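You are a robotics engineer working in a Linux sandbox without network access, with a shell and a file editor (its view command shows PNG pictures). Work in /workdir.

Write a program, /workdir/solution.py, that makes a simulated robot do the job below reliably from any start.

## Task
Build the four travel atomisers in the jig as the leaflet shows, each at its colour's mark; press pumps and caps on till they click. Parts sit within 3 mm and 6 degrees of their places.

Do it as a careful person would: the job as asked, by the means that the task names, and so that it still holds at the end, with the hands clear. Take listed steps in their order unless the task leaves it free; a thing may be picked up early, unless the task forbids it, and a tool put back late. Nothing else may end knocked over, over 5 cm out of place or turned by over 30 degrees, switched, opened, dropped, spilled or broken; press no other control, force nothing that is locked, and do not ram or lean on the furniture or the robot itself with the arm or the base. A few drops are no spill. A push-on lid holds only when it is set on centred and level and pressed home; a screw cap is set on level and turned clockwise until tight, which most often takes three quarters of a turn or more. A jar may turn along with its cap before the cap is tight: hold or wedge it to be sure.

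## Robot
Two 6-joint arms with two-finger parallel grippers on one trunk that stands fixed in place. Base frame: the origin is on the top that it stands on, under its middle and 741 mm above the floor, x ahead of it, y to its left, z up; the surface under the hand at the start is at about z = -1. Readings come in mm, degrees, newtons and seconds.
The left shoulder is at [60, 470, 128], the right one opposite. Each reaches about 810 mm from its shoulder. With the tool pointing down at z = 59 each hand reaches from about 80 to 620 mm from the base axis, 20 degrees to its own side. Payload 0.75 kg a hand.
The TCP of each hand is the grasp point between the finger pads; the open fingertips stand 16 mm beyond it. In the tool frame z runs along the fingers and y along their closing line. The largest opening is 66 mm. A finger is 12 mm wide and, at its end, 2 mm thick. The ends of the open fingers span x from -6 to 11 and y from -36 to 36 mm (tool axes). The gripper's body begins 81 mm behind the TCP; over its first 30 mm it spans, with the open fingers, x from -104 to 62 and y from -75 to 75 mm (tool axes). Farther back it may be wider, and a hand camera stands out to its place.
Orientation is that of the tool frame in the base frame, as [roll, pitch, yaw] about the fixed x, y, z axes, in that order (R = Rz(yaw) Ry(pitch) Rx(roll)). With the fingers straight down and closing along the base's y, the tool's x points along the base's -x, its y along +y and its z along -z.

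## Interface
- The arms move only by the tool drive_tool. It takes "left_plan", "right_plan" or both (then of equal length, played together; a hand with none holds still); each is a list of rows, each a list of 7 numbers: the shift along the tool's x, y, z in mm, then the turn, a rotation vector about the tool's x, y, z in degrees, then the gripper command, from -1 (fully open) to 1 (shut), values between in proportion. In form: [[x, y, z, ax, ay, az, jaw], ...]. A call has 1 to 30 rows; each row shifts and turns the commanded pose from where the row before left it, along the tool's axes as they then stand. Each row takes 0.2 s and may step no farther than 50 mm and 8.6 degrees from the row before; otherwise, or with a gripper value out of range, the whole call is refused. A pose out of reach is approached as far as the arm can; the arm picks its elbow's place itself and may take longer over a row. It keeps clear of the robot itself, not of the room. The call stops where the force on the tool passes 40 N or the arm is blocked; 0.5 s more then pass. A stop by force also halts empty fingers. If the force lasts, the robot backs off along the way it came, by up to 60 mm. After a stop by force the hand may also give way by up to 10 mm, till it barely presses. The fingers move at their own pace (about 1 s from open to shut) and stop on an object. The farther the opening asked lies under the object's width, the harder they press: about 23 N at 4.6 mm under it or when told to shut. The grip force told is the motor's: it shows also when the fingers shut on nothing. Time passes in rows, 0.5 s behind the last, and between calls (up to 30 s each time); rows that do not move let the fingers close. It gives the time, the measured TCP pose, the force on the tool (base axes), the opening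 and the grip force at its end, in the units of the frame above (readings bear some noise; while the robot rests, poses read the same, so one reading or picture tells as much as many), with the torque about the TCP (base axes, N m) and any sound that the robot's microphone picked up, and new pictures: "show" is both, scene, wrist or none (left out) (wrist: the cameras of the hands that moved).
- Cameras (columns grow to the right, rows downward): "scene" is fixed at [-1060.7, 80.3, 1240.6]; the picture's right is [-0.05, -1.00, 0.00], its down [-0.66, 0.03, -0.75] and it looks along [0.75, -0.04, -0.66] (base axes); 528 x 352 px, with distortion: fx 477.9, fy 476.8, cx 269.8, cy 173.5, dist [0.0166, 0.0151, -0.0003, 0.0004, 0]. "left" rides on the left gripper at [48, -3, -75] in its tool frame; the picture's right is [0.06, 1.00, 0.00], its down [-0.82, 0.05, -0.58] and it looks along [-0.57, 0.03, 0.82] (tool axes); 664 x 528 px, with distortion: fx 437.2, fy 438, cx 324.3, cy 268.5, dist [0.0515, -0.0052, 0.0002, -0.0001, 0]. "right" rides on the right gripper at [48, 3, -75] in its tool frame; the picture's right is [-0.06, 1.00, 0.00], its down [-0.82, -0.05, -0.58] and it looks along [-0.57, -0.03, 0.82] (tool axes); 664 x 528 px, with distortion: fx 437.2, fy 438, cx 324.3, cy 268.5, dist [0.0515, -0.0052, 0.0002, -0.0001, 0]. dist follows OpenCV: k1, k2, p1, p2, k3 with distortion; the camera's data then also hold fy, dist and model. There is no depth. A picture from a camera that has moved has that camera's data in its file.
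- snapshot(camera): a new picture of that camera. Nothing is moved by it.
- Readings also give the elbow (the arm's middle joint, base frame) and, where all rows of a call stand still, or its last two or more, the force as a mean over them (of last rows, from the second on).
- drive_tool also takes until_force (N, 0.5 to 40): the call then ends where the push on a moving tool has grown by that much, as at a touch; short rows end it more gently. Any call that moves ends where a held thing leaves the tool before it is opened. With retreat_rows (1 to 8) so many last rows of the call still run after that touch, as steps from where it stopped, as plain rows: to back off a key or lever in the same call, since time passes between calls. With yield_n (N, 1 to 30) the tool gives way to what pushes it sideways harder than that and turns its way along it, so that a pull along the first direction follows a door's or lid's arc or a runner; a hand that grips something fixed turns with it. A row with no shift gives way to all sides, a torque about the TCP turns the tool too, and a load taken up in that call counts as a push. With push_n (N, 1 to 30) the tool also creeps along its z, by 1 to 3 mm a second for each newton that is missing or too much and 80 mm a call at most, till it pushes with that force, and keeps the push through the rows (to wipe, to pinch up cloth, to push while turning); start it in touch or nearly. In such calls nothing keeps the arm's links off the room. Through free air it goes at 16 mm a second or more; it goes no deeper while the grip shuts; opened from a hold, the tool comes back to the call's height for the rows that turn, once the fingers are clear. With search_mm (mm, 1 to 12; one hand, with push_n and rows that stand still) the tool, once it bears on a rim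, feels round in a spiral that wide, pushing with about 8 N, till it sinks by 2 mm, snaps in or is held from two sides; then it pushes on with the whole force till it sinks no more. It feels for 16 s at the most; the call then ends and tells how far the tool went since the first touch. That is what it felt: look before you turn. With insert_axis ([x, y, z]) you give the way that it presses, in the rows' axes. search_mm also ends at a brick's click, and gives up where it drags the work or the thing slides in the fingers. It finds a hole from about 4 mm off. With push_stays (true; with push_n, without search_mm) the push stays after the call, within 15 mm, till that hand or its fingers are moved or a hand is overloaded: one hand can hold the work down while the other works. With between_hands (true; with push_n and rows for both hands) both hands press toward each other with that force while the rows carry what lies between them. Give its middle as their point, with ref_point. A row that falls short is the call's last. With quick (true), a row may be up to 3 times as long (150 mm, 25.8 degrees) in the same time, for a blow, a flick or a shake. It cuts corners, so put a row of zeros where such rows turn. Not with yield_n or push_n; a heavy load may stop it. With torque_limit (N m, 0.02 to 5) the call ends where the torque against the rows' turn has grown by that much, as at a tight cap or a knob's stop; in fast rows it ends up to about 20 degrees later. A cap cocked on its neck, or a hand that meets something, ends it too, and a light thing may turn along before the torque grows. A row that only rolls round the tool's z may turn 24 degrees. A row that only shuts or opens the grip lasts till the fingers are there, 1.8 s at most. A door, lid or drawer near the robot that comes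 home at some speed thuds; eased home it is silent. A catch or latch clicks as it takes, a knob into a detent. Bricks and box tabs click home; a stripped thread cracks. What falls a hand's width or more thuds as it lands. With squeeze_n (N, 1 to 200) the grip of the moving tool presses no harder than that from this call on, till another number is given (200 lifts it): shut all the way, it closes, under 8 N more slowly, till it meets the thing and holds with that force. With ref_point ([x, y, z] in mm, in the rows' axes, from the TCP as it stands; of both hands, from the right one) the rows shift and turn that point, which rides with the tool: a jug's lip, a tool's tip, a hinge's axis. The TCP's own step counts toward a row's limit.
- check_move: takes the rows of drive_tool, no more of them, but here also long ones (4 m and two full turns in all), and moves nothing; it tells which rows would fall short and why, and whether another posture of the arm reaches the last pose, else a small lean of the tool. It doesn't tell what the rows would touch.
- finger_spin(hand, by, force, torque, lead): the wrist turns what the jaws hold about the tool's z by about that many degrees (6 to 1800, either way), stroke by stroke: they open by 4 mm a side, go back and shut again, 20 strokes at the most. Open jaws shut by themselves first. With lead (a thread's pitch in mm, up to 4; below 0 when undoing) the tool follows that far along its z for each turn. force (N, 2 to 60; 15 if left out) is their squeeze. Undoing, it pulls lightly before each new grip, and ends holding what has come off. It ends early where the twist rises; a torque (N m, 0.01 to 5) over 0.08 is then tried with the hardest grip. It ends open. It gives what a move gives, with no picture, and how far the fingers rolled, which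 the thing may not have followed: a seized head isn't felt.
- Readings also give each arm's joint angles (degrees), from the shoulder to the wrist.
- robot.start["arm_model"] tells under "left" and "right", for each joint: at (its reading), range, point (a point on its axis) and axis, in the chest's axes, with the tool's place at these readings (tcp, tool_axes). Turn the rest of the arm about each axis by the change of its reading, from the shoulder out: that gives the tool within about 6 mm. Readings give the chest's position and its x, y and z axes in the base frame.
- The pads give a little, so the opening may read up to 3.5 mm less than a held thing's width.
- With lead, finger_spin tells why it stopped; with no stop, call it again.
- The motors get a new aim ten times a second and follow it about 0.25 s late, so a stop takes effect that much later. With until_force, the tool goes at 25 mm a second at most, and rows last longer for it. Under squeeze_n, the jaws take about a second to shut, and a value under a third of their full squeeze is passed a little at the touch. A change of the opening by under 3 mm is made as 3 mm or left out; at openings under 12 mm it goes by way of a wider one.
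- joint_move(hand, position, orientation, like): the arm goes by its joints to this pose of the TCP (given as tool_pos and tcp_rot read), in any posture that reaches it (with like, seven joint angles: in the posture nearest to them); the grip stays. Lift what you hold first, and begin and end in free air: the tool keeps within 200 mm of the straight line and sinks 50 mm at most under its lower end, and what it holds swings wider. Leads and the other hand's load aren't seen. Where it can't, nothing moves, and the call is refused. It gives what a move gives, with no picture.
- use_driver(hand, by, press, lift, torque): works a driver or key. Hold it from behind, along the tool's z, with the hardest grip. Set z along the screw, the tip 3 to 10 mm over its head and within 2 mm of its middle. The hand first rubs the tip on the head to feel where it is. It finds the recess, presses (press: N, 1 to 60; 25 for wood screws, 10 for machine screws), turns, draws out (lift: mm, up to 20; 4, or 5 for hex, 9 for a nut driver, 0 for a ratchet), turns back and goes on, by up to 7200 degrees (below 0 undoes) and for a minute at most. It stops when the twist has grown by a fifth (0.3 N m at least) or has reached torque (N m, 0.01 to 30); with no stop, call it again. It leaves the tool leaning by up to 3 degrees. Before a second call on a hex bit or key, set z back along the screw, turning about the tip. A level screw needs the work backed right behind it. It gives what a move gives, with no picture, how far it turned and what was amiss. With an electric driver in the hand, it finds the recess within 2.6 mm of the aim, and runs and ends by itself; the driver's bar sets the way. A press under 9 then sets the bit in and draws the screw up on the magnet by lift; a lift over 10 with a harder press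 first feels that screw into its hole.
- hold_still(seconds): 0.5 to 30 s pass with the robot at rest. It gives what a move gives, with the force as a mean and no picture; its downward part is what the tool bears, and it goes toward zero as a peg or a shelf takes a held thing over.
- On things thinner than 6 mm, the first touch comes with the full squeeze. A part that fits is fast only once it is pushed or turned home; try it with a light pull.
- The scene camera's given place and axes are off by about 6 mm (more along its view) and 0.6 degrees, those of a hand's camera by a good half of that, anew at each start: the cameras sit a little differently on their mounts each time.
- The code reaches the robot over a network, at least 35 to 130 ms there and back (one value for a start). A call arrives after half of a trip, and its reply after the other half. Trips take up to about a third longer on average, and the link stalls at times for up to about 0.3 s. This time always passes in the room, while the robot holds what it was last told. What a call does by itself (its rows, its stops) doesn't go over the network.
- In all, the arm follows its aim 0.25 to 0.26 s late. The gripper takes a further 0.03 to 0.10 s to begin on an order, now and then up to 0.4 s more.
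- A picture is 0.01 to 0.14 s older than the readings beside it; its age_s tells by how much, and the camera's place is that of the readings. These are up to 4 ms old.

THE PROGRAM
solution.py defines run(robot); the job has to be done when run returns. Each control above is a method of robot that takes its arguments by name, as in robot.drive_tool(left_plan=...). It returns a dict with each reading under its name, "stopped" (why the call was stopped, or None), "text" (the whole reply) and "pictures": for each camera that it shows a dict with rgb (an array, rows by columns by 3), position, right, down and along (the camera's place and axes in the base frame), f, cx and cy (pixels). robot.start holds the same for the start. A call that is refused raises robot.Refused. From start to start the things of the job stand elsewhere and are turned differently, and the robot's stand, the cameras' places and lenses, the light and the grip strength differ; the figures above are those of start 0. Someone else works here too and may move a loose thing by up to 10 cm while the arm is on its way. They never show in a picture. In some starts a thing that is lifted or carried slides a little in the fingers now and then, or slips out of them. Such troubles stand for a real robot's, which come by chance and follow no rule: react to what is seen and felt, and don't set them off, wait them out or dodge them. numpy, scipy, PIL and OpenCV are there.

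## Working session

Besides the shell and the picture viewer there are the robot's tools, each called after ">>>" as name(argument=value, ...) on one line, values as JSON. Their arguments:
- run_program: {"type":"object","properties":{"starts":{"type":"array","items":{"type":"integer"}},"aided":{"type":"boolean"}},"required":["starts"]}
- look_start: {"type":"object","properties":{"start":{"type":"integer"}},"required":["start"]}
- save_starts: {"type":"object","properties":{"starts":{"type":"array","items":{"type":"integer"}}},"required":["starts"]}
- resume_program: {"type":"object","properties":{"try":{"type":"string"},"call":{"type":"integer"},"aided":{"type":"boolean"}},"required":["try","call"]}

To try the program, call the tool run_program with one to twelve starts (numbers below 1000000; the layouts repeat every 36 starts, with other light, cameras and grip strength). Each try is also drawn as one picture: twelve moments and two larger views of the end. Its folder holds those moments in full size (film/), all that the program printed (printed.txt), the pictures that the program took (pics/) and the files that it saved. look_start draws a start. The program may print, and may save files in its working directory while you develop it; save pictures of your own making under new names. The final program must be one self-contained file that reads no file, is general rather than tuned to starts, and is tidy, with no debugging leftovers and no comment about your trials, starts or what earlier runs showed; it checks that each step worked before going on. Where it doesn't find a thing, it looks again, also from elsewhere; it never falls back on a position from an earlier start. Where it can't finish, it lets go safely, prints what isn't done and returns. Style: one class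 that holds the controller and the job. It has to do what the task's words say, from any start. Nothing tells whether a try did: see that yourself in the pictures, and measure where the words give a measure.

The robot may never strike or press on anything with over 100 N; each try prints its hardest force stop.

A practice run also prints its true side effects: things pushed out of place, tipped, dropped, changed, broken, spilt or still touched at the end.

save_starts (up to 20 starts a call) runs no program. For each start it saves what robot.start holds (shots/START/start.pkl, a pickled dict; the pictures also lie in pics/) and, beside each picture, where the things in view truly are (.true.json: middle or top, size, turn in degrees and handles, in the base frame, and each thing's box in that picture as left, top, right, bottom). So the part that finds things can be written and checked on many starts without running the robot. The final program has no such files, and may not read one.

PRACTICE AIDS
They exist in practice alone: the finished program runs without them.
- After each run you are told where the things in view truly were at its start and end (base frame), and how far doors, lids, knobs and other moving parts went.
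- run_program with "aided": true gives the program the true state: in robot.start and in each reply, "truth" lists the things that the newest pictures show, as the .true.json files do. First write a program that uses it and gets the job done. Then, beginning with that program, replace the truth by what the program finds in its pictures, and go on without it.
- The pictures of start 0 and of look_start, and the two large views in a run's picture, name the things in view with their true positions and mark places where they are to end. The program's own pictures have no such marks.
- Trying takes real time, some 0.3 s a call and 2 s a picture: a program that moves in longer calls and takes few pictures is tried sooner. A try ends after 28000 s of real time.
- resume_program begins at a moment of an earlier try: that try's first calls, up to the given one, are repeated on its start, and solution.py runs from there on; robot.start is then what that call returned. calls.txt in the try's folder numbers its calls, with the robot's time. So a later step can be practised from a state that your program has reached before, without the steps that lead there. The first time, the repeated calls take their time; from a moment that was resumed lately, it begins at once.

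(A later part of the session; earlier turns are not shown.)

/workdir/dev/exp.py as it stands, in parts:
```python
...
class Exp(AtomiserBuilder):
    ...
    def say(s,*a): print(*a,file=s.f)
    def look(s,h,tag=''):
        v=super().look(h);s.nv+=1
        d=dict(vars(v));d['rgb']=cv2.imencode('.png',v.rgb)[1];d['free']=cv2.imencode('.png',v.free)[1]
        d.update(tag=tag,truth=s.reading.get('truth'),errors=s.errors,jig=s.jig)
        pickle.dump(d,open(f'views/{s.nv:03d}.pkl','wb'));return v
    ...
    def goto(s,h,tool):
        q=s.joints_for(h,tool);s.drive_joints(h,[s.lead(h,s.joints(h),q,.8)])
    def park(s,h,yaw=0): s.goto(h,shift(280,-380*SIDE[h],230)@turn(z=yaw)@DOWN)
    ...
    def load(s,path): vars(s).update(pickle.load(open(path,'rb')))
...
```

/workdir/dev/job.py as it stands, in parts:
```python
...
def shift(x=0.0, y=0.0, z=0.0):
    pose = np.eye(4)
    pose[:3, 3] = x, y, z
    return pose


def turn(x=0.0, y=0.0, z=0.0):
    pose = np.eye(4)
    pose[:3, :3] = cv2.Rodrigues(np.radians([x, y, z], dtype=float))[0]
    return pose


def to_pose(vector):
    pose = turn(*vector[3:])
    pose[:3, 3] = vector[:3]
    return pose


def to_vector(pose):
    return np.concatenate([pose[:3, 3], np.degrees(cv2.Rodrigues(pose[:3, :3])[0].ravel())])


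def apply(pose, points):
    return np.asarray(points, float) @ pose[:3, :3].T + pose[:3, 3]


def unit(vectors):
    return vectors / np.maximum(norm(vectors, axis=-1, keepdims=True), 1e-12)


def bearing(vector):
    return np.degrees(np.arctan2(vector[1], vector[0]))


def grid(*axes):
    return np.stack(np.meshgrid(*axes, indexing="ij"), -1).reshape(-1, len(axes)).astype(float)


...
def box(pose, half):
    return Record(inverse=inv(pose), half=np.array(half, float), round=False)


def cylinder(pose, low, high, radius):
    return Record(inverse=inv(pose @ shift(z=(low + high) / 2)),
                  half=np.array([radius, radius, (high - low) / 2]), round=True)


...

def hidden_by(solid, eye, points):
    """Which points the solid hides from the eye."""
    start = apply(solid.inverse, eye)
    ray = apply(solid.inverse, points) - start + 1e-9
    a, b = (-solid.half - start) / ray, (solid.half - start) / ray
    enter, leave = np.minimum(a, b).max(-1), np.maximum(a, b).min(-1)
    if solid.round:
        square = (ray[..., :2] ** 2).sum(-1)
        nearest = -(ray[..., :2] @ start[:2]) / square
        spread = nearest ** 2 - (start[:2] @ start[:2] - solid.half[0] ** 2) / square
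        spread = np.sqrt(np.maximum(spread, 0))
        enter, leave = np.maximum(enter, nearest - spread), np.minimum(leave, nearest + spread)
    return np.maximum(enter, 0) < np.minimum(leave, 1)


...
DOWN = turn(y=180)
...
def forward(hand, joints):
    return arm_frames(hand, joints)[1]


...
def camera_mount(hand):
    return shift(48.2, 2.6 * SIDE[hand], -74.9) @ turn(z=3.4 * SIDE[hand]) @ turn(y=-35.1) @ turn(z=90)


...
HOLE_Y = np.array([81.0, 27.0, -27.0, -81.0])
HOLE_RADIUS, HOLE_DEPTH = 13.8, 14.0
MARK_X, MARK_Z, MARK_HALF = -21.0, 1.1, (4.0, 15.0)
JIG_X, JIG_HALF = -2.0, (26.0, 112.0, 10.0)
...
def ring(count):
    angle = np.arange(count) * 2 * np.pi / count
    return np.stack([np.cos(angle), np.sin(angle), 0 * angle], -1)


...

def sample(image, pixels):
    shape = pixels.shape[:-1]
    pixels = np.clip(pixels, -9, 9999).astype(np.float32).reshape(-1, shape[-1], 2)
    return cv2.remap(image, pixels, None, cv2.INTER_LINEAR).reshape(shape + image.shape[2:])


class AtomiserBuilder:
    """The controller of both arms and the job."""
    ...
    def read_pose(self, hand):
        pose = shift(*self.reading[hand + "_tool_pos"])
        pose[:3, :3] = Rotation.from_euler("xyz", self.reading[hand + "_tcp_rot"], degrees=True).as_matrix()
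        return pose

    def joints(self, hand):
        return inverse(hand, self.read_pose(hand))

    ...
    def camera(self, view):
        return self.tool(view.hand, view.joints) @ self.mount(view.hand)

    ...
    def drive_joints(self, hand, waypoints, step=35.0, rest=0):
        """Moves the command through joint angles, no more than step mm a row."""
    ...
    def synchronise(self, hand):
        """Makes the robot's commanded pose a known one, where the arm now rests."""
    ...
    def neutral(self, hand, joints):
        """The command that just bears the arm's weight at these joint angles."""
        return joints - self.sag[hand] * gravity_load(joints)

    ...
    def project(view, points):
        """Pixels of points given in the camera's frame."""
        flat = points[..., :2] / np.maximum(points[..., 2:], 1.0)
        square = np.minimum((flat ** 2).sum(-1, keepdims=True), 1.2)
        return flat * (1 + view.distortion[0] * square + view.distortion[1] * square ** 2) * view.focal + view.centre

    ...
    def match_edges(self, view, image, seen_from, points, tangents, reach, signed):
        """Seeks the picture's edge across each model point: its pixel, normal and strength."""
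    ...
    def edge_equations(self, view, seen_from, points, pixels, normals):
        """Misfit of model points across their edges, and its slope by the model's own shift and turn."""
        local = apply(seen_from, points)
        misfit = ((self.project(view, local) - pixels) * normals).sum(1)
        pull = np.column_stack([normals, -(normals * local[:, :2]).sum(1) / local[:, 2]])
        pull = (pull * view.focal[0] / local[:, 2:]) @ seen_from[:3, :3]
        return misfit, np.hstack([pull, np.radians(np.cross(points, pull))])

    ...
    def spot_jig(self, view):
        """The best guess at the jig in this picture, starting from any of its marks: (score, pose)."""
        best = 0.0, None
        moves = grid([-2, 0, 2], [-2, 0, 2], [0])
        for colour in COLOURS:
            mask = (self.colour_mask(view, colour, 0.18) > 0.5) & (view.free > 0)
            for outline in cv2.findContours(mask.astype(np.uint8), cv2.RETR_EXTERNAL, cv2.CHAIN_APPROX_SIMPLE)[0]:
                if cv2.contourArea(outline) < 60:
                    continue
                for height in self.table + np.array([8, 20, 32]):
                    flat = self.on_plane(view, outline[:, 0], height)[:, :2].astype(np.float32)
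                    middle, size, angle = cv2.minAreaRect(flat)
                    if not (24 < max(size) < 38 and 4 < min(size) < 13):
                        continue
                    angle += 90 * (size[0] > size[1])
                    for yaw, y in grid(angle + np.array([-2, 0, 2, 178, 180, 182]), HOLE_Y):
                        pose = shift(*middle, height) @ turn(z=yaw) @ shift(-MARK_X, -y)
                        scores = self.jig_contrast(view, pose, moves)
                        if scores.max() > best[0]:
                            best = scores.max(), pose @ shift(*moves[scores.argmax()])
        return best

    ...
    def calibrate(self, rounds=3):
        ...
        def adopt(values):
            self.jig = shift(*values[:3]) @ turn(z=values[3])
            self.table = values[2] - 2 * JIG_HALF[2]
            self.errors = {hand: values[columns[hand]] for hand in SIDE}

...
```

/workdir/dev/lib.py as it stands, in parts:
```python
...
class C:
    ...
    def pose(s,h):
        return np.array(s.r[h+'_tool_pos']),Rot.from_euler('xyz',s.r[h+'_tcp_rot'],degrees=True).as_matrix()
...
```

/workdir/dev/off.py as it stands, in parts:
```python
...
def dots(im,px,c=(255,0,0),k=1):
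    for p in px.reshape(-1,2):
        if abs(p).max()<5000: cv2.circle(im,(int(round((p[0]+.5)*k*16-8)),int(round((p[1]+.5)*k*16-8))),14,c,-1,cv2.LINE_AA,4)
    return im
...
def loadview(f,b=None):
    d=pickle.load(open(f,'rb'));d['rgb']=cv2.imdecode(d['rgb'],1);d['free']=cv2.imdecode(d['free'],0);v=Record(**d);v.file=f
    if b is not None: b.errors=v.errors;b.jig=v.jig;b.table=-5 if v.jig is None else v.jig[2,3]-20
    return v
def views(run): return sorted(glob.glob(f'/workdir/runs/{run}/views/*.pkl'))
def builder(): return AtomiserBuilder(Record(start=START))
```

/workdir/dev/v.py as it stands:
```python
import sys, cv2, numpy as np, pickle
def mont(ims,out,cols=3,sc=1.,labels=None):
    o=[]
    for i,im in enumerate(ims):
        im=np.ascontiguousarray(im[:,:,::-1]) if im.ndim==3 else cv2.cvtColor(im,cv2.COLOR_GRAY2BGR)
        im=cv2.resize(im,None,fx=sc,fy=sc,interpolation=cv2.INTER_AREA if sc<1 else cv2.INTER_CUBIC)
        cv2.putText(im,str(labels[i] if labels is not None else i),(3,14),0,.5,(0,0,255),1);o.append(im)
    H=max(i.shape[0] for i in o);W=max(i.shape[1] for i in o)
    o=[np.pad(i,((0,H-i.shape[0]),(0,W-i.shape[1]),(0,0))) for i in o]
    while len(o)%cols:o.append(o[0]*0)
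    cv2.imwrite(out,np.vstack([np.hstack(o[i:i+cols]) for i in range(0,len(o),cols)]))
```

```bash
cd /workdir/dev && cat kin2.py | head -40; cat > t1.py <<'E'
from off import *
L=pickle.load(open('../runs/005_start0/log.pkl','rb'));b=builder()
for l in L[:40]:
    r=l['r'];h=l['h']
    if not r.get('pictures'): continue
    b.reading=r;q=np.delete(r[h+'_joint angles'],2);p=r['pictures'][h]
    C=np.eye(4);C[:3]=np.array([p['right'],p['down'],p['along'],p['position']]).T
    print(h,b.joints(h)-q,to_vector(inv(forward(h,q))@b.read_pose(h)),to_vector(inv(forward(h,q)@camera_mount(h))@C))
print({k:v for k,v in p.items() if k!='rgb'},r[h+'_tool_pos'],r[h+'_tcp_rot'],r[h+'_joint angles'],r[h+'_elbow'],r['chest axes'],r['chest position'])
E
python3 t1.py
```

```text
from kin import *
from jigfit import model,G0
for o in out:
    o['Tm']=o['C']@inv(CAM(o['h']));o['q']=ik(o['h'],o['Tm'][:3,3],o['Tm'][:3,:3]);o['g']=grav(o['h'],o['q'])
em={h:np.mean([o['q']-o['qc'] for o in out if o['h']==h],0) for h in SG}
g0=np.array([54,13.86,-21.08,4.04,15.04,-27.66,24.36,112.02]);P0,N0,k=model(g0);dP=np.array([model(g0+np.eye(8)[i])[0]-P0 for i in range(1,8)])
blocks=dict(J=np.full(4,50.),g=np.full(7,1.),z=np.full(2,1.),bias=np.full(3,1.),Jt=np.full(2,2.))
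per=dict(cam=[3,3,4,.5,.5,.5],off=[2]*6,grav=[1]*6,fric=[.5]*6,K=[3,3,3,3,1],base=[3,3,3,.5,.5,.5],link=[2,2,2],sign=[1]*6,tool=[3,3,3,2,2,2])
def run(use):
    names=[(n,None) for n in('J','g','z','bias')]+[(n,h) for h in SG for n in use]
    sig=[np.array(blocks[n] if h is None else per[n],float) for n,h in names];ix=np.cumsum([0]+[len(s) for s in sig]);sig=np.concatenate(sig)
    def un(x): return {nm:x[ix[i]:ix[i+1]] for i,nm in enumerate(names)}
    def f(x):
        d=un(x);j=d['J',None]+[236,66,22,-4];J=T(j[:3],Rz(j[3]));P=P0+np.tensordot(d['g',None],dP,1);P[:,2]+=np.r_[d['z',None][0],0,d['z',None][1],d['z',None][0]][k];b=np.r_[d['bias',None],d['bias',None][0]][k];r=[]
        for o in out:
            h=o['h'];G=lambda n:d.get((n,h),np.zeros(len(per[n])))
            q=o['q']+G('off')+G('grav')*o['g']+G('fric')*(o['q']-o['qc']-em[h])+G('sign')*np.tanh(o['g']/.05);S=T([60,-470*SG[h],0],np.eye(3))
            M=inv(S@X(G('base'))@inv(S)@T(*fk(h,q))@X(G('tool'))@CAM(h)@X(G('cam')))@J;s=o['ok']
            r.append(((proj(ap(M,P[s]),K+G('K')[:4],D+[G('K')[4]/100,0,0,0,0])-o['e'][s])*o['n'][s]).sum(1)+b[s])
        return np.concatenate(r)
    x=np.zeros(len(sig))
    for it in range(7):
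        r=f(x);w=1/np.sqrt(1+(r/[30,3,1,.5,.5,.5,.5][it])**2)/.3;Jm=np.stack([(f(x+1e-4*e)-r)/1e-4 for e in np.eye(len(x))],1)*w[:,None]
        H=Jm.T@Jm+np.diag(sig**-2);x-=np.linalg.solve(H,Jm.T@(r*w)+x/sig**2)
    r=f(x);print(use,'med %.3f p90 %.3f'%(np.median(abs(r)),np.percentile(abs(r),90)));sd=un(np.sqrt(np.diag(inv(H))))
    for n,v in un(x).items():
        if n[0] in('J','cam','off',use[-1]) or len(use)==3:print('  ',n,v,sd[n] if n[0]==use[-1] else '')
import sys
for use in(['cam','off'],['cam','off','K'],['cam','off','K','grav'],['cam','off','K','grav','sign'],['cam','off','K','grav','fric'],['cam','off','K','grav','base']):run(use)
left [-0.01  0.01  0.05 -0.03 -0.03  0.08] [-0.15 -0.01  0.36 -0.02 -0.04 -0.08] [-0.31 -0.29  0.78  0.    0.06 -0.11]
left [-0.01 -0.03  0.11  0.05 -0.    0.05] [ 0.02 -0.44  0.34  0.09 -0.01 -0.04] [-0.25 -0.8   0.45 -0.06 -0.04 -0.07]
left [ 0.01  0.02  0.13 -0.03 -0.1   0.05] [-0.35  0.28  0.75 -0.02 -0.06 -0.03] [-0.21 -0.67  0.96 -0.04  0.05 -0.04]
left [-0.08 -0.05 -0.    0.04 -0.03  0.04] [ 0.    0.45 -0.37  0.04 -0.08 -0.12] [ 0.23 -0.19  0.06 -0.1   0.01 -0.12]
left [ 0.03  0.02  0.05 -0.03  0.02  0.04] [ 0.08  0.21  0.41 -0.07 -0.07  0.  ] [ 0.05 -0.91  0.78  0.01  0.    0.02]
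left [ 0.06  0.05 -0.01 -0.03 -0.04  0.09] [ 0.   -0.26  0.5  -0.05 -0.01 -0.05] [-0.14 -0.6   0.61 -0.05 -0.02 -0.03]
left [ 0.03  0.03 -0.04 -0.    0.09  0.02] [ 0.15  0.15 -0.05 -0.07 -0.03  0.01] [ 0.23 -0.87  0.28  0.02  0.02 -0.04]
left [ 0.05  0.05  0.01 -0.12 -0.03  0.16] [-0.29 -0.06  0.41 -0.   -0.12 -0.1 ] [-0.07 -0.5   0.66 -0.02  0.09 -0.09]
left [-0.02 -0.01 -0.    0.11  0.01 -0.02] [-0.22 -0.06 -0.14  0.01 -0.11 -0.03] [ 0.08 -0.44  0.18 -0.15  0.08 -0.03]
left [-0.05  0.05 -0.03  0.04 -0.02 -0.01] [ 0.16  0.08  0.34  0.   -0.04 -0.04] [-0.03 -0.79  0.49 -0.05  0.07 -0.02]
left [-0.05 -0.04  0.06 -0.01 -0.06  0.04] [-0.31  0.16 -0.01  0.04 -0.03 -0.09] [-0.1  -0.21  0.67 -0.05 -0.04 -0.11]
left [-0.02  0.04  0.02  0.05  0.03  0.06] [-0.16 -0.14  0.39  0.06 -0.08 -0.07] [-0.36 -0.77  0.75 -0.08  0.01 -0.08]
left [-0.02 -0.02  0.    0.08 -0.02 -0.03] [-0.05  0.06 -0.09 -0.06 -0.06 -0.  ] [-0.22 -0.37  0.11 -0.07  0.09  0.01]
left [ 0.02 -0.05 -0.06  0.03  0.02  0.09] [-0.05  0.21 -0.71 -0.09  0.02 -0.1 ] [-0.12  0.29  0.01 -0.02  0.13  0.  ]
left [-0.01 -0.02  0.03  0.13  0.04  0.03] [-0.48 -0.11  0.02 -0.01 -0.14 -0.06] [-0.11 -0.36  0.7  -0.09  0.06 -0.06]
left [ 0.05 -0.04  0.04  0.02 -0.01  0.08] [-0.45  0.1  -0.2  -0.03 -0.01 -0.03] [-0.1  -0.04  0.4  -0.02  0.1  -0.01]
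left [ 0.01 -0.06  0.09 -0.05 -0.05 -0.01] [ 0.07  0.25 -0.06 -0.01 -0.05  0.03] [ 0.04 -0.54  0.12 -0.04 -0.03 -0.03]
left [ 0.06 -0.02  0.03 -0.07  0.02  0.11] [ 0.21  0.25  0.09 -0.03 -0.08 -0.04] [-0.04 -0.65  0.02 -0.02 -0.   -0.04]
left [-0.03  0.03 -0.03  0.1   0.05 -0.04] [-0.18 -0.04  0.17  0.05 -0.11  0.01] [ 0.15 -0.28  0.38 -0.11  0.03 -0.04]
left [-0.02  0.03  0.06 -0.01 -0.01  0.  ] [-0.23  0.29  0.47 -0.06  0.04 -0.05] [ 0.09 -0.59  1.06 -0.01  0.08 -0.01]
left [-0.01 -0.04 -0.    0.02 -0.05  0.12] [-0.08 -0.09 -0.28  0.06 -0.07 -0.12] [-0.2  -0.14  0.3  -0.1  -0.04 -0.1 ]
left [-0.05 -0.04  0.03  0.13  0.    0.01] [-0.13 -0.04 -0.22 -0.09 -0.1  -0.08] [-0.16 -0.47  0.23 -0.09  0.13 -0.01]
left [-0.03 -0.01  0.04  0.1  -0.06  0.06] [-0.12 -0.01  0.22  0.03 -0.1  -0.08] [-0.22 -0.36  0.53 -0.13  0.07 -0.  ]
left [ 0.04  0.01 -0.03 -0.04  0.02  0.1 ] [ 0.2   0.03  0.01  0.01 -0.05 -0.05] [ 0.06 -0.57  0.29  0.04  0.02 -0.02]
left [ 0.05 -0.02  0.03  0.   -0.02  0.06] [ 0.15 -0.32  0.05  0.02 -0.   -0.01] [-0.36 -0.5   0.36 -0.04 -0.   -0.1 ]
left [ 0.06  0.07 -0.03  0.01  0.06  0.07] [-0.47  0.16  0.36  0.09 -0.06 -0.01] [-0.07 -0.54  0.77 -0.13  0.05 -0.02]
left [-0.05 -0.05  0.04  0.01 -0.1   0.03] [ 0.05  0.39 -0.06 -0.02 -0.1  -0.07] [ 0.13 -0.33  0.2  -0.17  0.08  0.  ]
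left [-0.   -0.03  0.01 -0.02 -0.01  0.14] [-0.03  0.06 -0.15 -0.   -0.04 -0.13] [-0.06 -0.22  0.31 -0.08  0.   -0.12]
left [-0.01  0.03  0.05 -0.06 -0.08  0.03] [-0.21  0.28  0.44 -0.05 -0.02 -0.04] [-0.19 -0.54  0.52 -0.06  0.02 -0.02]
left [ 0.01  0.02 -0.01  0.04 -0.05  0.08] [-0.15 -0.27  0.06  0.05 -0.03 -0.07] [-0.46 -0.35  0.14 -0.03 -0.05 -0.09]
left [ 0.02 -0.02  0.02 -0.08 -0.1   0.1 ] [-0.26  0.04  0.02 -0.04 -0.11 -0.07] [ 0.12 -0.11  0.33 -0.1  -0.01 -0.05]
{'position': array([ 180.6,  161.3,  266.1]), 'right': array([ 0.58,  0.81, -0.14]), 'down': array([ 0.72, -0.41,  0.56]), 'along': array([ 0.4 , -0.42, -0.81]), 'f': 437.2, 'cx': 324.3, 'cy': 268.5, 'fy': 438.0, 'dist': array([ 0.05, -0.01,  0.  , -0.  ,  0.  ]), 'model': 'radial', 'age_s': 0.018} [204.6, 146.2, 201.9] [179.4, -2.5, 126.4] [65.9, 1.0, 0.0, 93.8, 0.0, 87.8, 12.3] [86.0, 410.9, 427.2] [[1.0, 0.0, 0.0], [0.0, 1.0, 0.0], [0.0, 0.0, 1.0]] [-0.1, 0.0, 128.0]
```

```bash
cd /workdir && cat > solution.py <<'E'
import sys; sys.path.insert(0,'/workdir/dev')
from exp import *
def run(robot):
    s=Exp(robot);h='left';s.synchronise('right');s.park('right');s.synchronise(h)
    for mode in ('plain','dither','row'):
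        s.goto(h,shift(260,130,160)@turn(z=-50)@turn(y=-5)@DOWN)
        s.goto(h,shift(220,110,130)@turn(z=-66)@turn(y=-10)@DOWN)
        c=s.neutral(h,s.joints(h));s.drive_joints(h,[c],rest=5);q0=s.joints(h);c0=c.copy()
        v0=AtomiserBuilder.look(s,h);g0=cv2.cvtColor(v0.rgb,7);pts=cv2.goodFeaturesToTrack(g0,200,.01,8,mask=cv2.erode(v0.free,np.ones((41,41))))
        pts=pts[norm(pts[:,0]-[330,200],axis=1)<170];s.say(len(pts),repr(s.reading['pictures'][h]['along'].tolist()))
        for j,d,n in((4,.06,22),(0,.03,14)):
            Q=[];T=[];A=[]
            for k in range(n):
                c[j]+=d
                if mode=='plain': s.drive_joints(h,[c])
                if mode=='dither': s.drive_joints(h,[c+[0,.25*(-1)**k,0,0,0,0]])
                if mode=='row': s.drive_joints(h,[c+[0,.4,0,0,0,0],c])
                v=AtomiserBuilder.look(s,h);p,ok,_=cv2.calcOpticalFlowPyrLK(g0,cv2.cvtColor(v.rgb,7),pts,None)
                q=s.joints(h);Q.append(q-q0);T.append(np.degrees(np.median((p-pts)[:,0],0)/437));A.append(np.delete(s.reading[h+'_joint angles'],2))
            Q=np.array(Q);s.say(mode,j,d,s.reading['time_s'],'\n',Q.T[[0,2,4]],'\n',np.array(T).T,'\n',np.array(A).T[[j]])
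E
```

```text
(no output)
```

>>> run_program(starts=[0], aided=true)

```text
start 0: the program ran to its end; ended at 226 s after 231 calls; force stops 0; side effects: none; picture: runs/012_start0/film.png
truly, at the start (base frame, mm): pink shell middle [370.0, 182.0, 28.0], turned -75.0 degrees; glass vial middle [373.0, 422.0, 39.0], turned -97.0 degrees; gold shell middle [274.0, 24.0, 28.0], turned 26.0 degrees; glass vial middle [367.0, 374.0, 39.0], turned -97.0 degrees; teal shell middle [31.0, 163.0, 28.0], turned -152.0 degrees; glass vial middle [361.0, 326.0, 39.0], turned -97.0 degrees; purple shell middle [122.0, 101.0, 28.0], turned -63.0 degrees; glass vial middle [356.0, 279.0, 39.0], turned -97.0 degrees; spray pump middle [199.0, -144.0, 44.0], turned -59.0 degrees; pink cap middle [66.0, -256.0, 12.0], turned -15.0 degrees; spray pump middle [224.0, -186.0, 44.0], turned -59.0 degrees; gold cap middle [422.0, -279.0, 12.0], turned -151.0 degrees; spray pump middle [248.0, -227.0, 44.0], turned -59.0 degrees; teal cap middle [343.0, 24.0, 12.0], turned -49.0 degrees; spray pump middle [273.0, -268.0, 44.0], turned -59.0 degrees; purple cap middle [311.0, 86.0, 12.0], turned -4.0 degrees
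truly, at the end (base frame, mm): pink shell middle [370.0, 182.0, 28.0], turned -75.0 degrees; glass vial middle [373.0, 422.0, 39.0], turned -97.0 degrees; gold shell middle [274.0, 24.0, 28.0], turned 26.0 degrees; glass vial middle [367.0, 374.0, 39.0], turned -97.0 degrees; teal shell middle [31.0, 163.0, 28.0], turned -152.0 degrees; glass vial middle [361.0, 326.0, 39.0], turned -97.0 degrees; purple shell middle [122.0, 101.0, 28.0], turned -63.0 degrees; glass vial middle [356.0, 279.0, 39.0], turned -97.0 degrees; spray pump middle [199.0, -144.0, 44.0], turned -59.0 degrees; pink cap middle [66.0, -256.0, 12.0], turned -15.0 degrees; spray pump middle [224.0, -186.0, 44.0], turned -59.0 degrees; gold cap middle [422.0, -279.0, 12.0], turned -151.0 degrees; spray pump middle [248.0, -227.0, 44.0], turned -59.0 degrees; teal cap middle [343.0, 24.0, 12.0], turned -49.0 degrees; spray pump middle [273.0, -268.0, 44.0], turned -59.0 degrees; purple cap middle [311.0, 86.0, 12.0], turned -4.0 degrees
```

```bash
cd /workdir && cat runs/012_start0/log.txt
```

```text
77 [0.3164, -0.635, -0.7048]
plain 4 0.06 50.7 
 [[-0.03 -0.03 -0.03 -0.03 -0.03 -0.03 -0.03  0.04  0.03  0.03  0.07  0.07  0.07  0.07  0.07  0.07  0.07  0.07  0.07  0.07  0.07  0.07]
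 [ 0.1   0.1   0.1   0.1   0.1   0.1   0.01  0.03  0.05  0.05  0.05  0.05  0.05  0.05  0.05  0.05  0.05  0.05 -0.07 -0.07 -0.07 -0.07]
 [-0.04 -0.04 -0.04 -0.04 -0.04 -0.04  0.09  0.48  0.57  0.57  0.57  0.57  0.57  0.57  0.57  0.57  0.57  0.57  1.59  1.59  1.59  1.59]] 
 [[-0.19 -0.16 -0.17 -0.19 -0.16 -0.19 -0.18 -0.42 -0.43 -0.41 -0.35 -0.37 -0.38 -0.38 -0.38 -0.39 -0.39 -0.39 -0.36 -0.4  -0.4  -0.4 ]
 [ 0.12  0.11  0.11  0.1   0.1   0.11  0.11  0.73  0.88  0.88  0.88  0.88  0.89  0.89  0.89  0.88  0.87  0.87  1.96  1.94  1.94  1.94]] 
 [[ 61.   61.   61.   61.   61.   61.   61.   61.4  61.6  61.6  61.6  61.6  61.6  61.6  61.6  61.6  61.6  61.6  62.5  62.5  62.5  62.5]]
plain 0 0.03 76.2 
 [[ 0.07  0.07  0.08  0.07  0.07  0.07  0.07  0.07  0.06  0.15  0.15  0.15  0.15  0.15]
 [ 0.01  0.01 -0.01  0.01  0.02  0.02  0.02  0.02 -0.06 -0.09 -0.09 -0.09 -0.09 -0.09]
 [ 1.46  1.46  1.46  1.46  1.46  1.46  1.46  1.46  1.47  1.5   1.5   1.5   1.5   1.5 ]] 
 [[-0.41 -0.37 -0.4  -0.36 -0.08 -0.11 -0.08 -0.05 -0.07  0.14  0.16  0.16  0.14  0.14]
 [ 1.93  1.93  1.92  1.97  2.01  1.93  2.03  2.05  1.82  1.84  1.91  1.92  1.83  1.84]] 
 [[ 66.1  66.1  66.1  66.1  66.1  66.1  66.1  66.1  66.1  66.2  66.2  66.2  66.2  66.2]]
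78 [0.3171, -0.636, -0.7035]
dither 4 0.06 121.9 
 [[-0.05 -0.05 -0.07 -0.05 -0.05  0.    0.   -0.   -0.    0.07  0.07  0.06  0.06 -0.18 -0.18 -0.22 -0.22 -0.17 -0.17 -0.17 -0.17 -0.19]
 [-0.01  0.06 -0.    0.01  0.04 -0.03 -0.03 -0.07 -0.02 -0.02 -0.02 -0.07 -0.07 -0.   -0.    0.02 -0.   -0.   -0.   -0.02 -0.02 -0.05]
 [ 0.02  0.3   0.24  0.22  0.21  0.65  0.55  0.65  0.64  0.64  0.64  0.86  0.86  0.83  0.83  1.01  1.01  1.01  1.01  1.29  1.29  1.41]] 
 [[-0.17 -0.44 -0.3  -0.13 -0.14 -0.46 -0.34 -0.21 -0.21 -0.37 -0.37 -0.26 -0.26 -0.39 -0.38 -0.63 -0.6  -0.54 -0.52 -0.56 -0.58 -0.47]
 [-0.04  0.46  0.21  0.22  0.28  0.82  0.7   0.79  0.88  0.85  0.84  1.07  1.07  1.04  1.01  1.39  1.39  1.35  1.44  1.74  1.73  1.79]] 
 [[ 60.9  61.3  61.2  61.2  61.2  61.6  61.5  61.6  61.6  61.6  61.6  61.8  61.8  61.8  61.8  62.   62.   62.   62.   62.3  62.3  62.4]]
dither 0 0.03 147.5 
 [[-0.19 -0.1  -0.02  0.06  0.06  0.03  0.03  0.05  0.06  0.11  0.09  0.07  0.22  0.4 ]
 [-0.05 -0.03 -0.02 -0.02 -0.02 -0.03 -0.03 -0.03  0.   -0.04 -0.05 -0.02 -0.08 -0.07]
 [ 1.41  1.41  1.45  1.45  1.36  1.33  1.33  1.33  1.32  1.42  1.44  1.42  1.46  1.45]] 
 [[-0.45 -0.48 -0.34 -0.22 -0.21 -0.09 -0.1  -0.26 -0.25 -0.19 -0.07 -0.04  0.2   0.24]
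 [ 1.94  1.92  1.98  1.96  1.77  1.76  1.86  1.77  1.83  1.85  2.    1.9   2.    2.07]] 
 [[ 65.9  66.   66.   66.1  66.1  66.1  66.1  66.1  66.1  66.1  66.1  66.1  66.3  66.4]]
73 [0.3147, -0.6317, -0.7085]
row 4 0.06 197.2 
 [[-0.07 -0.07 -0.07 -0.09 -0.06 -0.06 -0.06 -0.06 -0.11 -0.22 -0.23 -0.22 -0.21 -0.21 -0.21 -0.14 -0.14 -0.11 -0.11 -0.11 -0.11 -0.11]
 [ 0.08  0.08  0.08 -0.02  0.01  0.01  0.01  0.05  0.02  0.01  0.09 -0.05 -0.02 -0.02 -0.04  0.02  0.02  0.01  0.03  0.03  0.03  0.03]
 [-0.03 -0.03 -0.03  0.33  0.42  0.42  0.42  0.3   0.49  0.5   0.46  0.84  0.92  0.92  0.93  0.84  0.84  1.23  1.22  1.22  1.22  1.22]] 
 [[-0.19 -0.19 -0.18 -0.15 -0.24 -0.24 -0.24 -0.24 -0.41 -0.39 -0.4  -0.61 -0.61 -0.61 -0.58 -0.42 -0.42 -0.4  -0.39 -0.39 -0.4  -0.39]
 [-0.02 -0.03 -0.03  0.31  0.49  0.49  0.49  0.43  0.55  0.54  0.66  0.97  1.19  1.15  1.12  1.05  1.05  1.64  1.65  1.67  1.63  1.64]] 
 [[ 61.4  61.4  61.4  61.6  61.7  61.7  61.7  61.7  61.8  61.8  61.9  62.1  62.3  62.3  62.2  62.2  62.2  62.6  62.6  62.6  62.6  62.6]]
row 0 0.03 225.6 
 [[-0.11 -0.03 -0.03 -0.03 -0.03  0.    0.    0.01  0.    0.   -0.   -0.01  0.    0.  ]
 [ 0.03 -0.   -0.   -0.    0.02  0.    0.    0.01 -0.17 -0.08 -0.09 -0.17 -0.21 -0.21]
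 [ 1.22  1.43  1.43  1.43  1.33  1.43  1.43  1.61  1.68  1.56  1.65  1.72  1.74  1.74]] 
 [[-0.4  -0.26 -0.27 -0.26 -0.27 -0.14 -0.14 -0.16 -0.13 -0.12 -0.14 -0.12 -0.13 -0.13]
 [ 1.61  1.81  1.8   1.78  1.73  1.81  1.86  2.13  1.76  1.76  1.91  1.78  1.77  1.77]] 
 [[ 65.8  65.9  65.9  65.9  65.9  66.   66.   66.   66.   66.   66.   66.   66.   66. ]]
```

```bash
cd /workdir/dev && python3 - <<'E'
s=open('job.py').read()
s=s.replace('''def sample(image, pixels):''','''def turned_shape(sections, rims):
    """A part made of cylinders (low, high, radius) along z, with sharp rims (height, radius)."""
    circles = [(ring(int(3.2 * radius) + 4), height, radius) for height, radius in rims]
    return Record(sections=sections, length=sections[-1][1], radius=max(section[2] for section in sections),
                  solids=[cylinder(np.eye(4), *section) for section in sections],
                  points=np.vstack([radius * circle + [0, 0, height] for circle, height, radius in circles]),
                  tangents=np.vstack([np.cross([0, 0, 1], circle) for circle, _, _ in circles]))


def block_shape(length, width, height):
    half = np.array([length, width, height]) / 2
    points, tangents = [], []
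    for axis in range(3):
        edges = grid(*[np.arange(2 - size, size - 1, 4) if each == axis else [-size, size]
                       for each, size in enumerate(half)])
        points.append(edges + [0, 0, half[2]])
        tangents.append(np.tile(np.eye(3)[axis], (len(edges), 1)))
    return Record(sections=[], length=height, solids=[box(shift(z=half[2]), half)],
                  points=np.vstack(points), tangents=np.vstack(tangents))


def outline(shape, eye):
    """The edges and contours of a shape that show from the eye: points and tangents."""
    points, tangents = [shape.points], [shape.tangents]
    for low, high, radius in shape.sections:
        if norm(eye[:2]) > 1.5 * radius:
            heights = np.arange(low + 1.5, high - 1, 2.0 / max(norm(unit(eye)[:2]), 0.2))
            for side in (-1, 1):
                angle = np.radians(bearing(eye)) + side * np.arccos(radius / norm(eye[:2]))
                points.append(grid([radius * np.cos(angle)], [radius * np.sin(angle)], heights))
                tangents.append(grid([0], [0], np.ones(len(heights))))
    points, tangents = np.vstack(points), np.vstack(tangents)
    shown = ~np.any([hidden_by(solid, eye, points + 0.5 * unit(eye - points), -0.35) for solid in shape.solids], 0)
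    return points[shown], tangents[shown]


SHAPES = {
    "shell": turned_shape([(0, 50, 13), (50, 58, 11)], [(0.4, 13), (49.6, 13), (50, 11), (57.8, 11), (57.7, 9.2)]),
    "vial": turned_shape([(0, 62, 8.5), (62, 70, 6)], [(0, 8.5), (54, 8.5), (59, 8.5), (61, 8.5), (70, 6)]),
    "pump": turned_shape([(0, 54, 1.2), (54, 64, 9), (64, 78, 5.5)], [(54, 9), (63.5, 9), (64, 5.5), (77.5, 5.5)]),
    "cap": turned_shape([(0, 44, 13)], [(0, 13), (0, 11.5), (43.5, 13)]),
    "vial rack": block_shape(190, 48, 28),
    "pump rack": block_shape(190, 52, 60),
}


def sample(image, pixels):''')
s=s.replace('''def hidden_by(solid, eye, points):
    """Which points the solid hides from the eye."""
    start = apply(solid.inverse, eye)
    ray = apply(solid.inverse, points) - start + 1e-9
    a, b = (-solid.half - start) / ray, (solid.half - start) / ray''','''def hidden_by(solid, eye, points, margin=0.0):
    """Which points the solid, grown by the margin, hides from the eye."""
    start, half = apply(solid.inverse, eye), solid.half + margin
    ray = apply(solid.inverse, points) - start + 1e-9
    a, b = (-half - start) / ray, (half - start) / ray''').replace("start[:2] @ start[:2] - solid.half[0] ** 2","start[:2] @ start[:2] - half[0] ** 2")
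s=s.replace("self.table = values[2] - 2 * JIG_HALF[2]","self.table = values[2] - JIG_HEIGHT").replace("HOLE_RADIUS, HOLE_DEPTH = 13.8, 14.0","HOLE_RADIUS, HOLE_DEPTH, JIG_HEIGHT = 13.8, 15.0, 21.0")
s=s.replace("for outline in cv2.findContours","for contour in cv2.findContours").replace("cv2.contourArea(outline)","cv2.contourArea(contour)").replace("outline[:, 0]","contour[:, 0]")
open('job.py','w').write(s)
E
sed -i 's/jig\[2,3\]-20/jig[2,3]-21/' off.py
cat > t1.py <<'E'
from off import *
b=builder();F=views('010_start0');V=[loadview(f,b) for f in F]
def fit(shape,pose,vs,doubt):
    prior=np.diag(1/np.array(doubt,float))**2;ch=np.zeros(6)
    for reach in (12,10,8,6,4,3,2,2):
        M=[]
        for v in vs:
            S=inv(b.camera(v))@pose;P,T=outline(shape,inv(S@to_pose(ch))[:3,3])
            M.append((v,S,P)+b.match_edges(v,cv2.GaussianBlur(v.rgb.astype(np.float32),(0,0),.8),S@to_pose(ch),P,T,reach,False))
        for _ in range(3):
            H=prior.copy();g=prior@ch;R=[]
            for v,S,P,px,n,st in M:
                r,J=b.edge_equations(v,S@to_pose(ch),P,px,n);w=np.clip(st/20,0,1)*(st>5)/(1+(3*r/reach)**2);H+=J.T*w@J;g+=J.T@(w*r);R.append(((abs(r)<1)&(st>5)).mean())
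            ch-=np.linalg.solve(H,g)
    return pose@to_pose(ch),R,M
ims=[]
for k,c in {'vial':[354,277,5],'shell':[119,99,0],'pump':[197,-146,6]}.items():
    vs=[v for v in V if v.tag==k];P=shift(c[0],c[1],c[2]+b.table)
    for _ in range(2):P,R,M=fit(SHAPES[k],P,vs,[5,5,3,1,1,.01])
    print(k,to_vector(P),b.table,R)
    for v,S,Pts,px,n,st in M:
        S=inv(b.camera(v))@P;p=b.project(v,apply(S,[0,0,{'vial':52,'shell':35,'pump':66}[k]]));Rr=115 if k!='pump' else 60;sc=460/(2*Rr)
        A=np.array([[-sc,0,190+sc*p[0]],[0,-sc,230+sc*p[1]]]);im=cv2.warpAffine(v.rgb,A,(380,460),flags=cv2.INTER_CUBIC)
        ims.append(dots(im,b.project(v,apply(S,Pts))@A[:,:2].T+A[:,2]))
mont(ims,'a.png',5)
E
python3 t1.py
```

```text
vial [353.6  275.73   3.45  -0.38   0.43   0.  ] -1.2757108640901684 [np.float64(0.6324786324786325), np.float64(0.5441176470588235), np.float64(0.5648854961832062), np.float64(0.5263157894736842), np.float64(0.7094017094017094)]
shell [120.34 100.48   0.12  -0.29   0.31  -0.  ] -1.2757108640901684 [np.float64(0.5714285714285714), np.float64(0.5469613259668509), np.float64(0.7247191011235955), np.float64(0.6235955056179775), np.float64(0.4)]
pump [ 193.89 -145.34    4.46   -0.05    1.03   -0.  ] -1.2757108640901684 [np.float64(0.6292134831460674), np.float64(0.5042735042735043), np.float64(0.46788990825688076), np.float64(0.4074074074074074), np.float64(0.6746987951807228)]
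```

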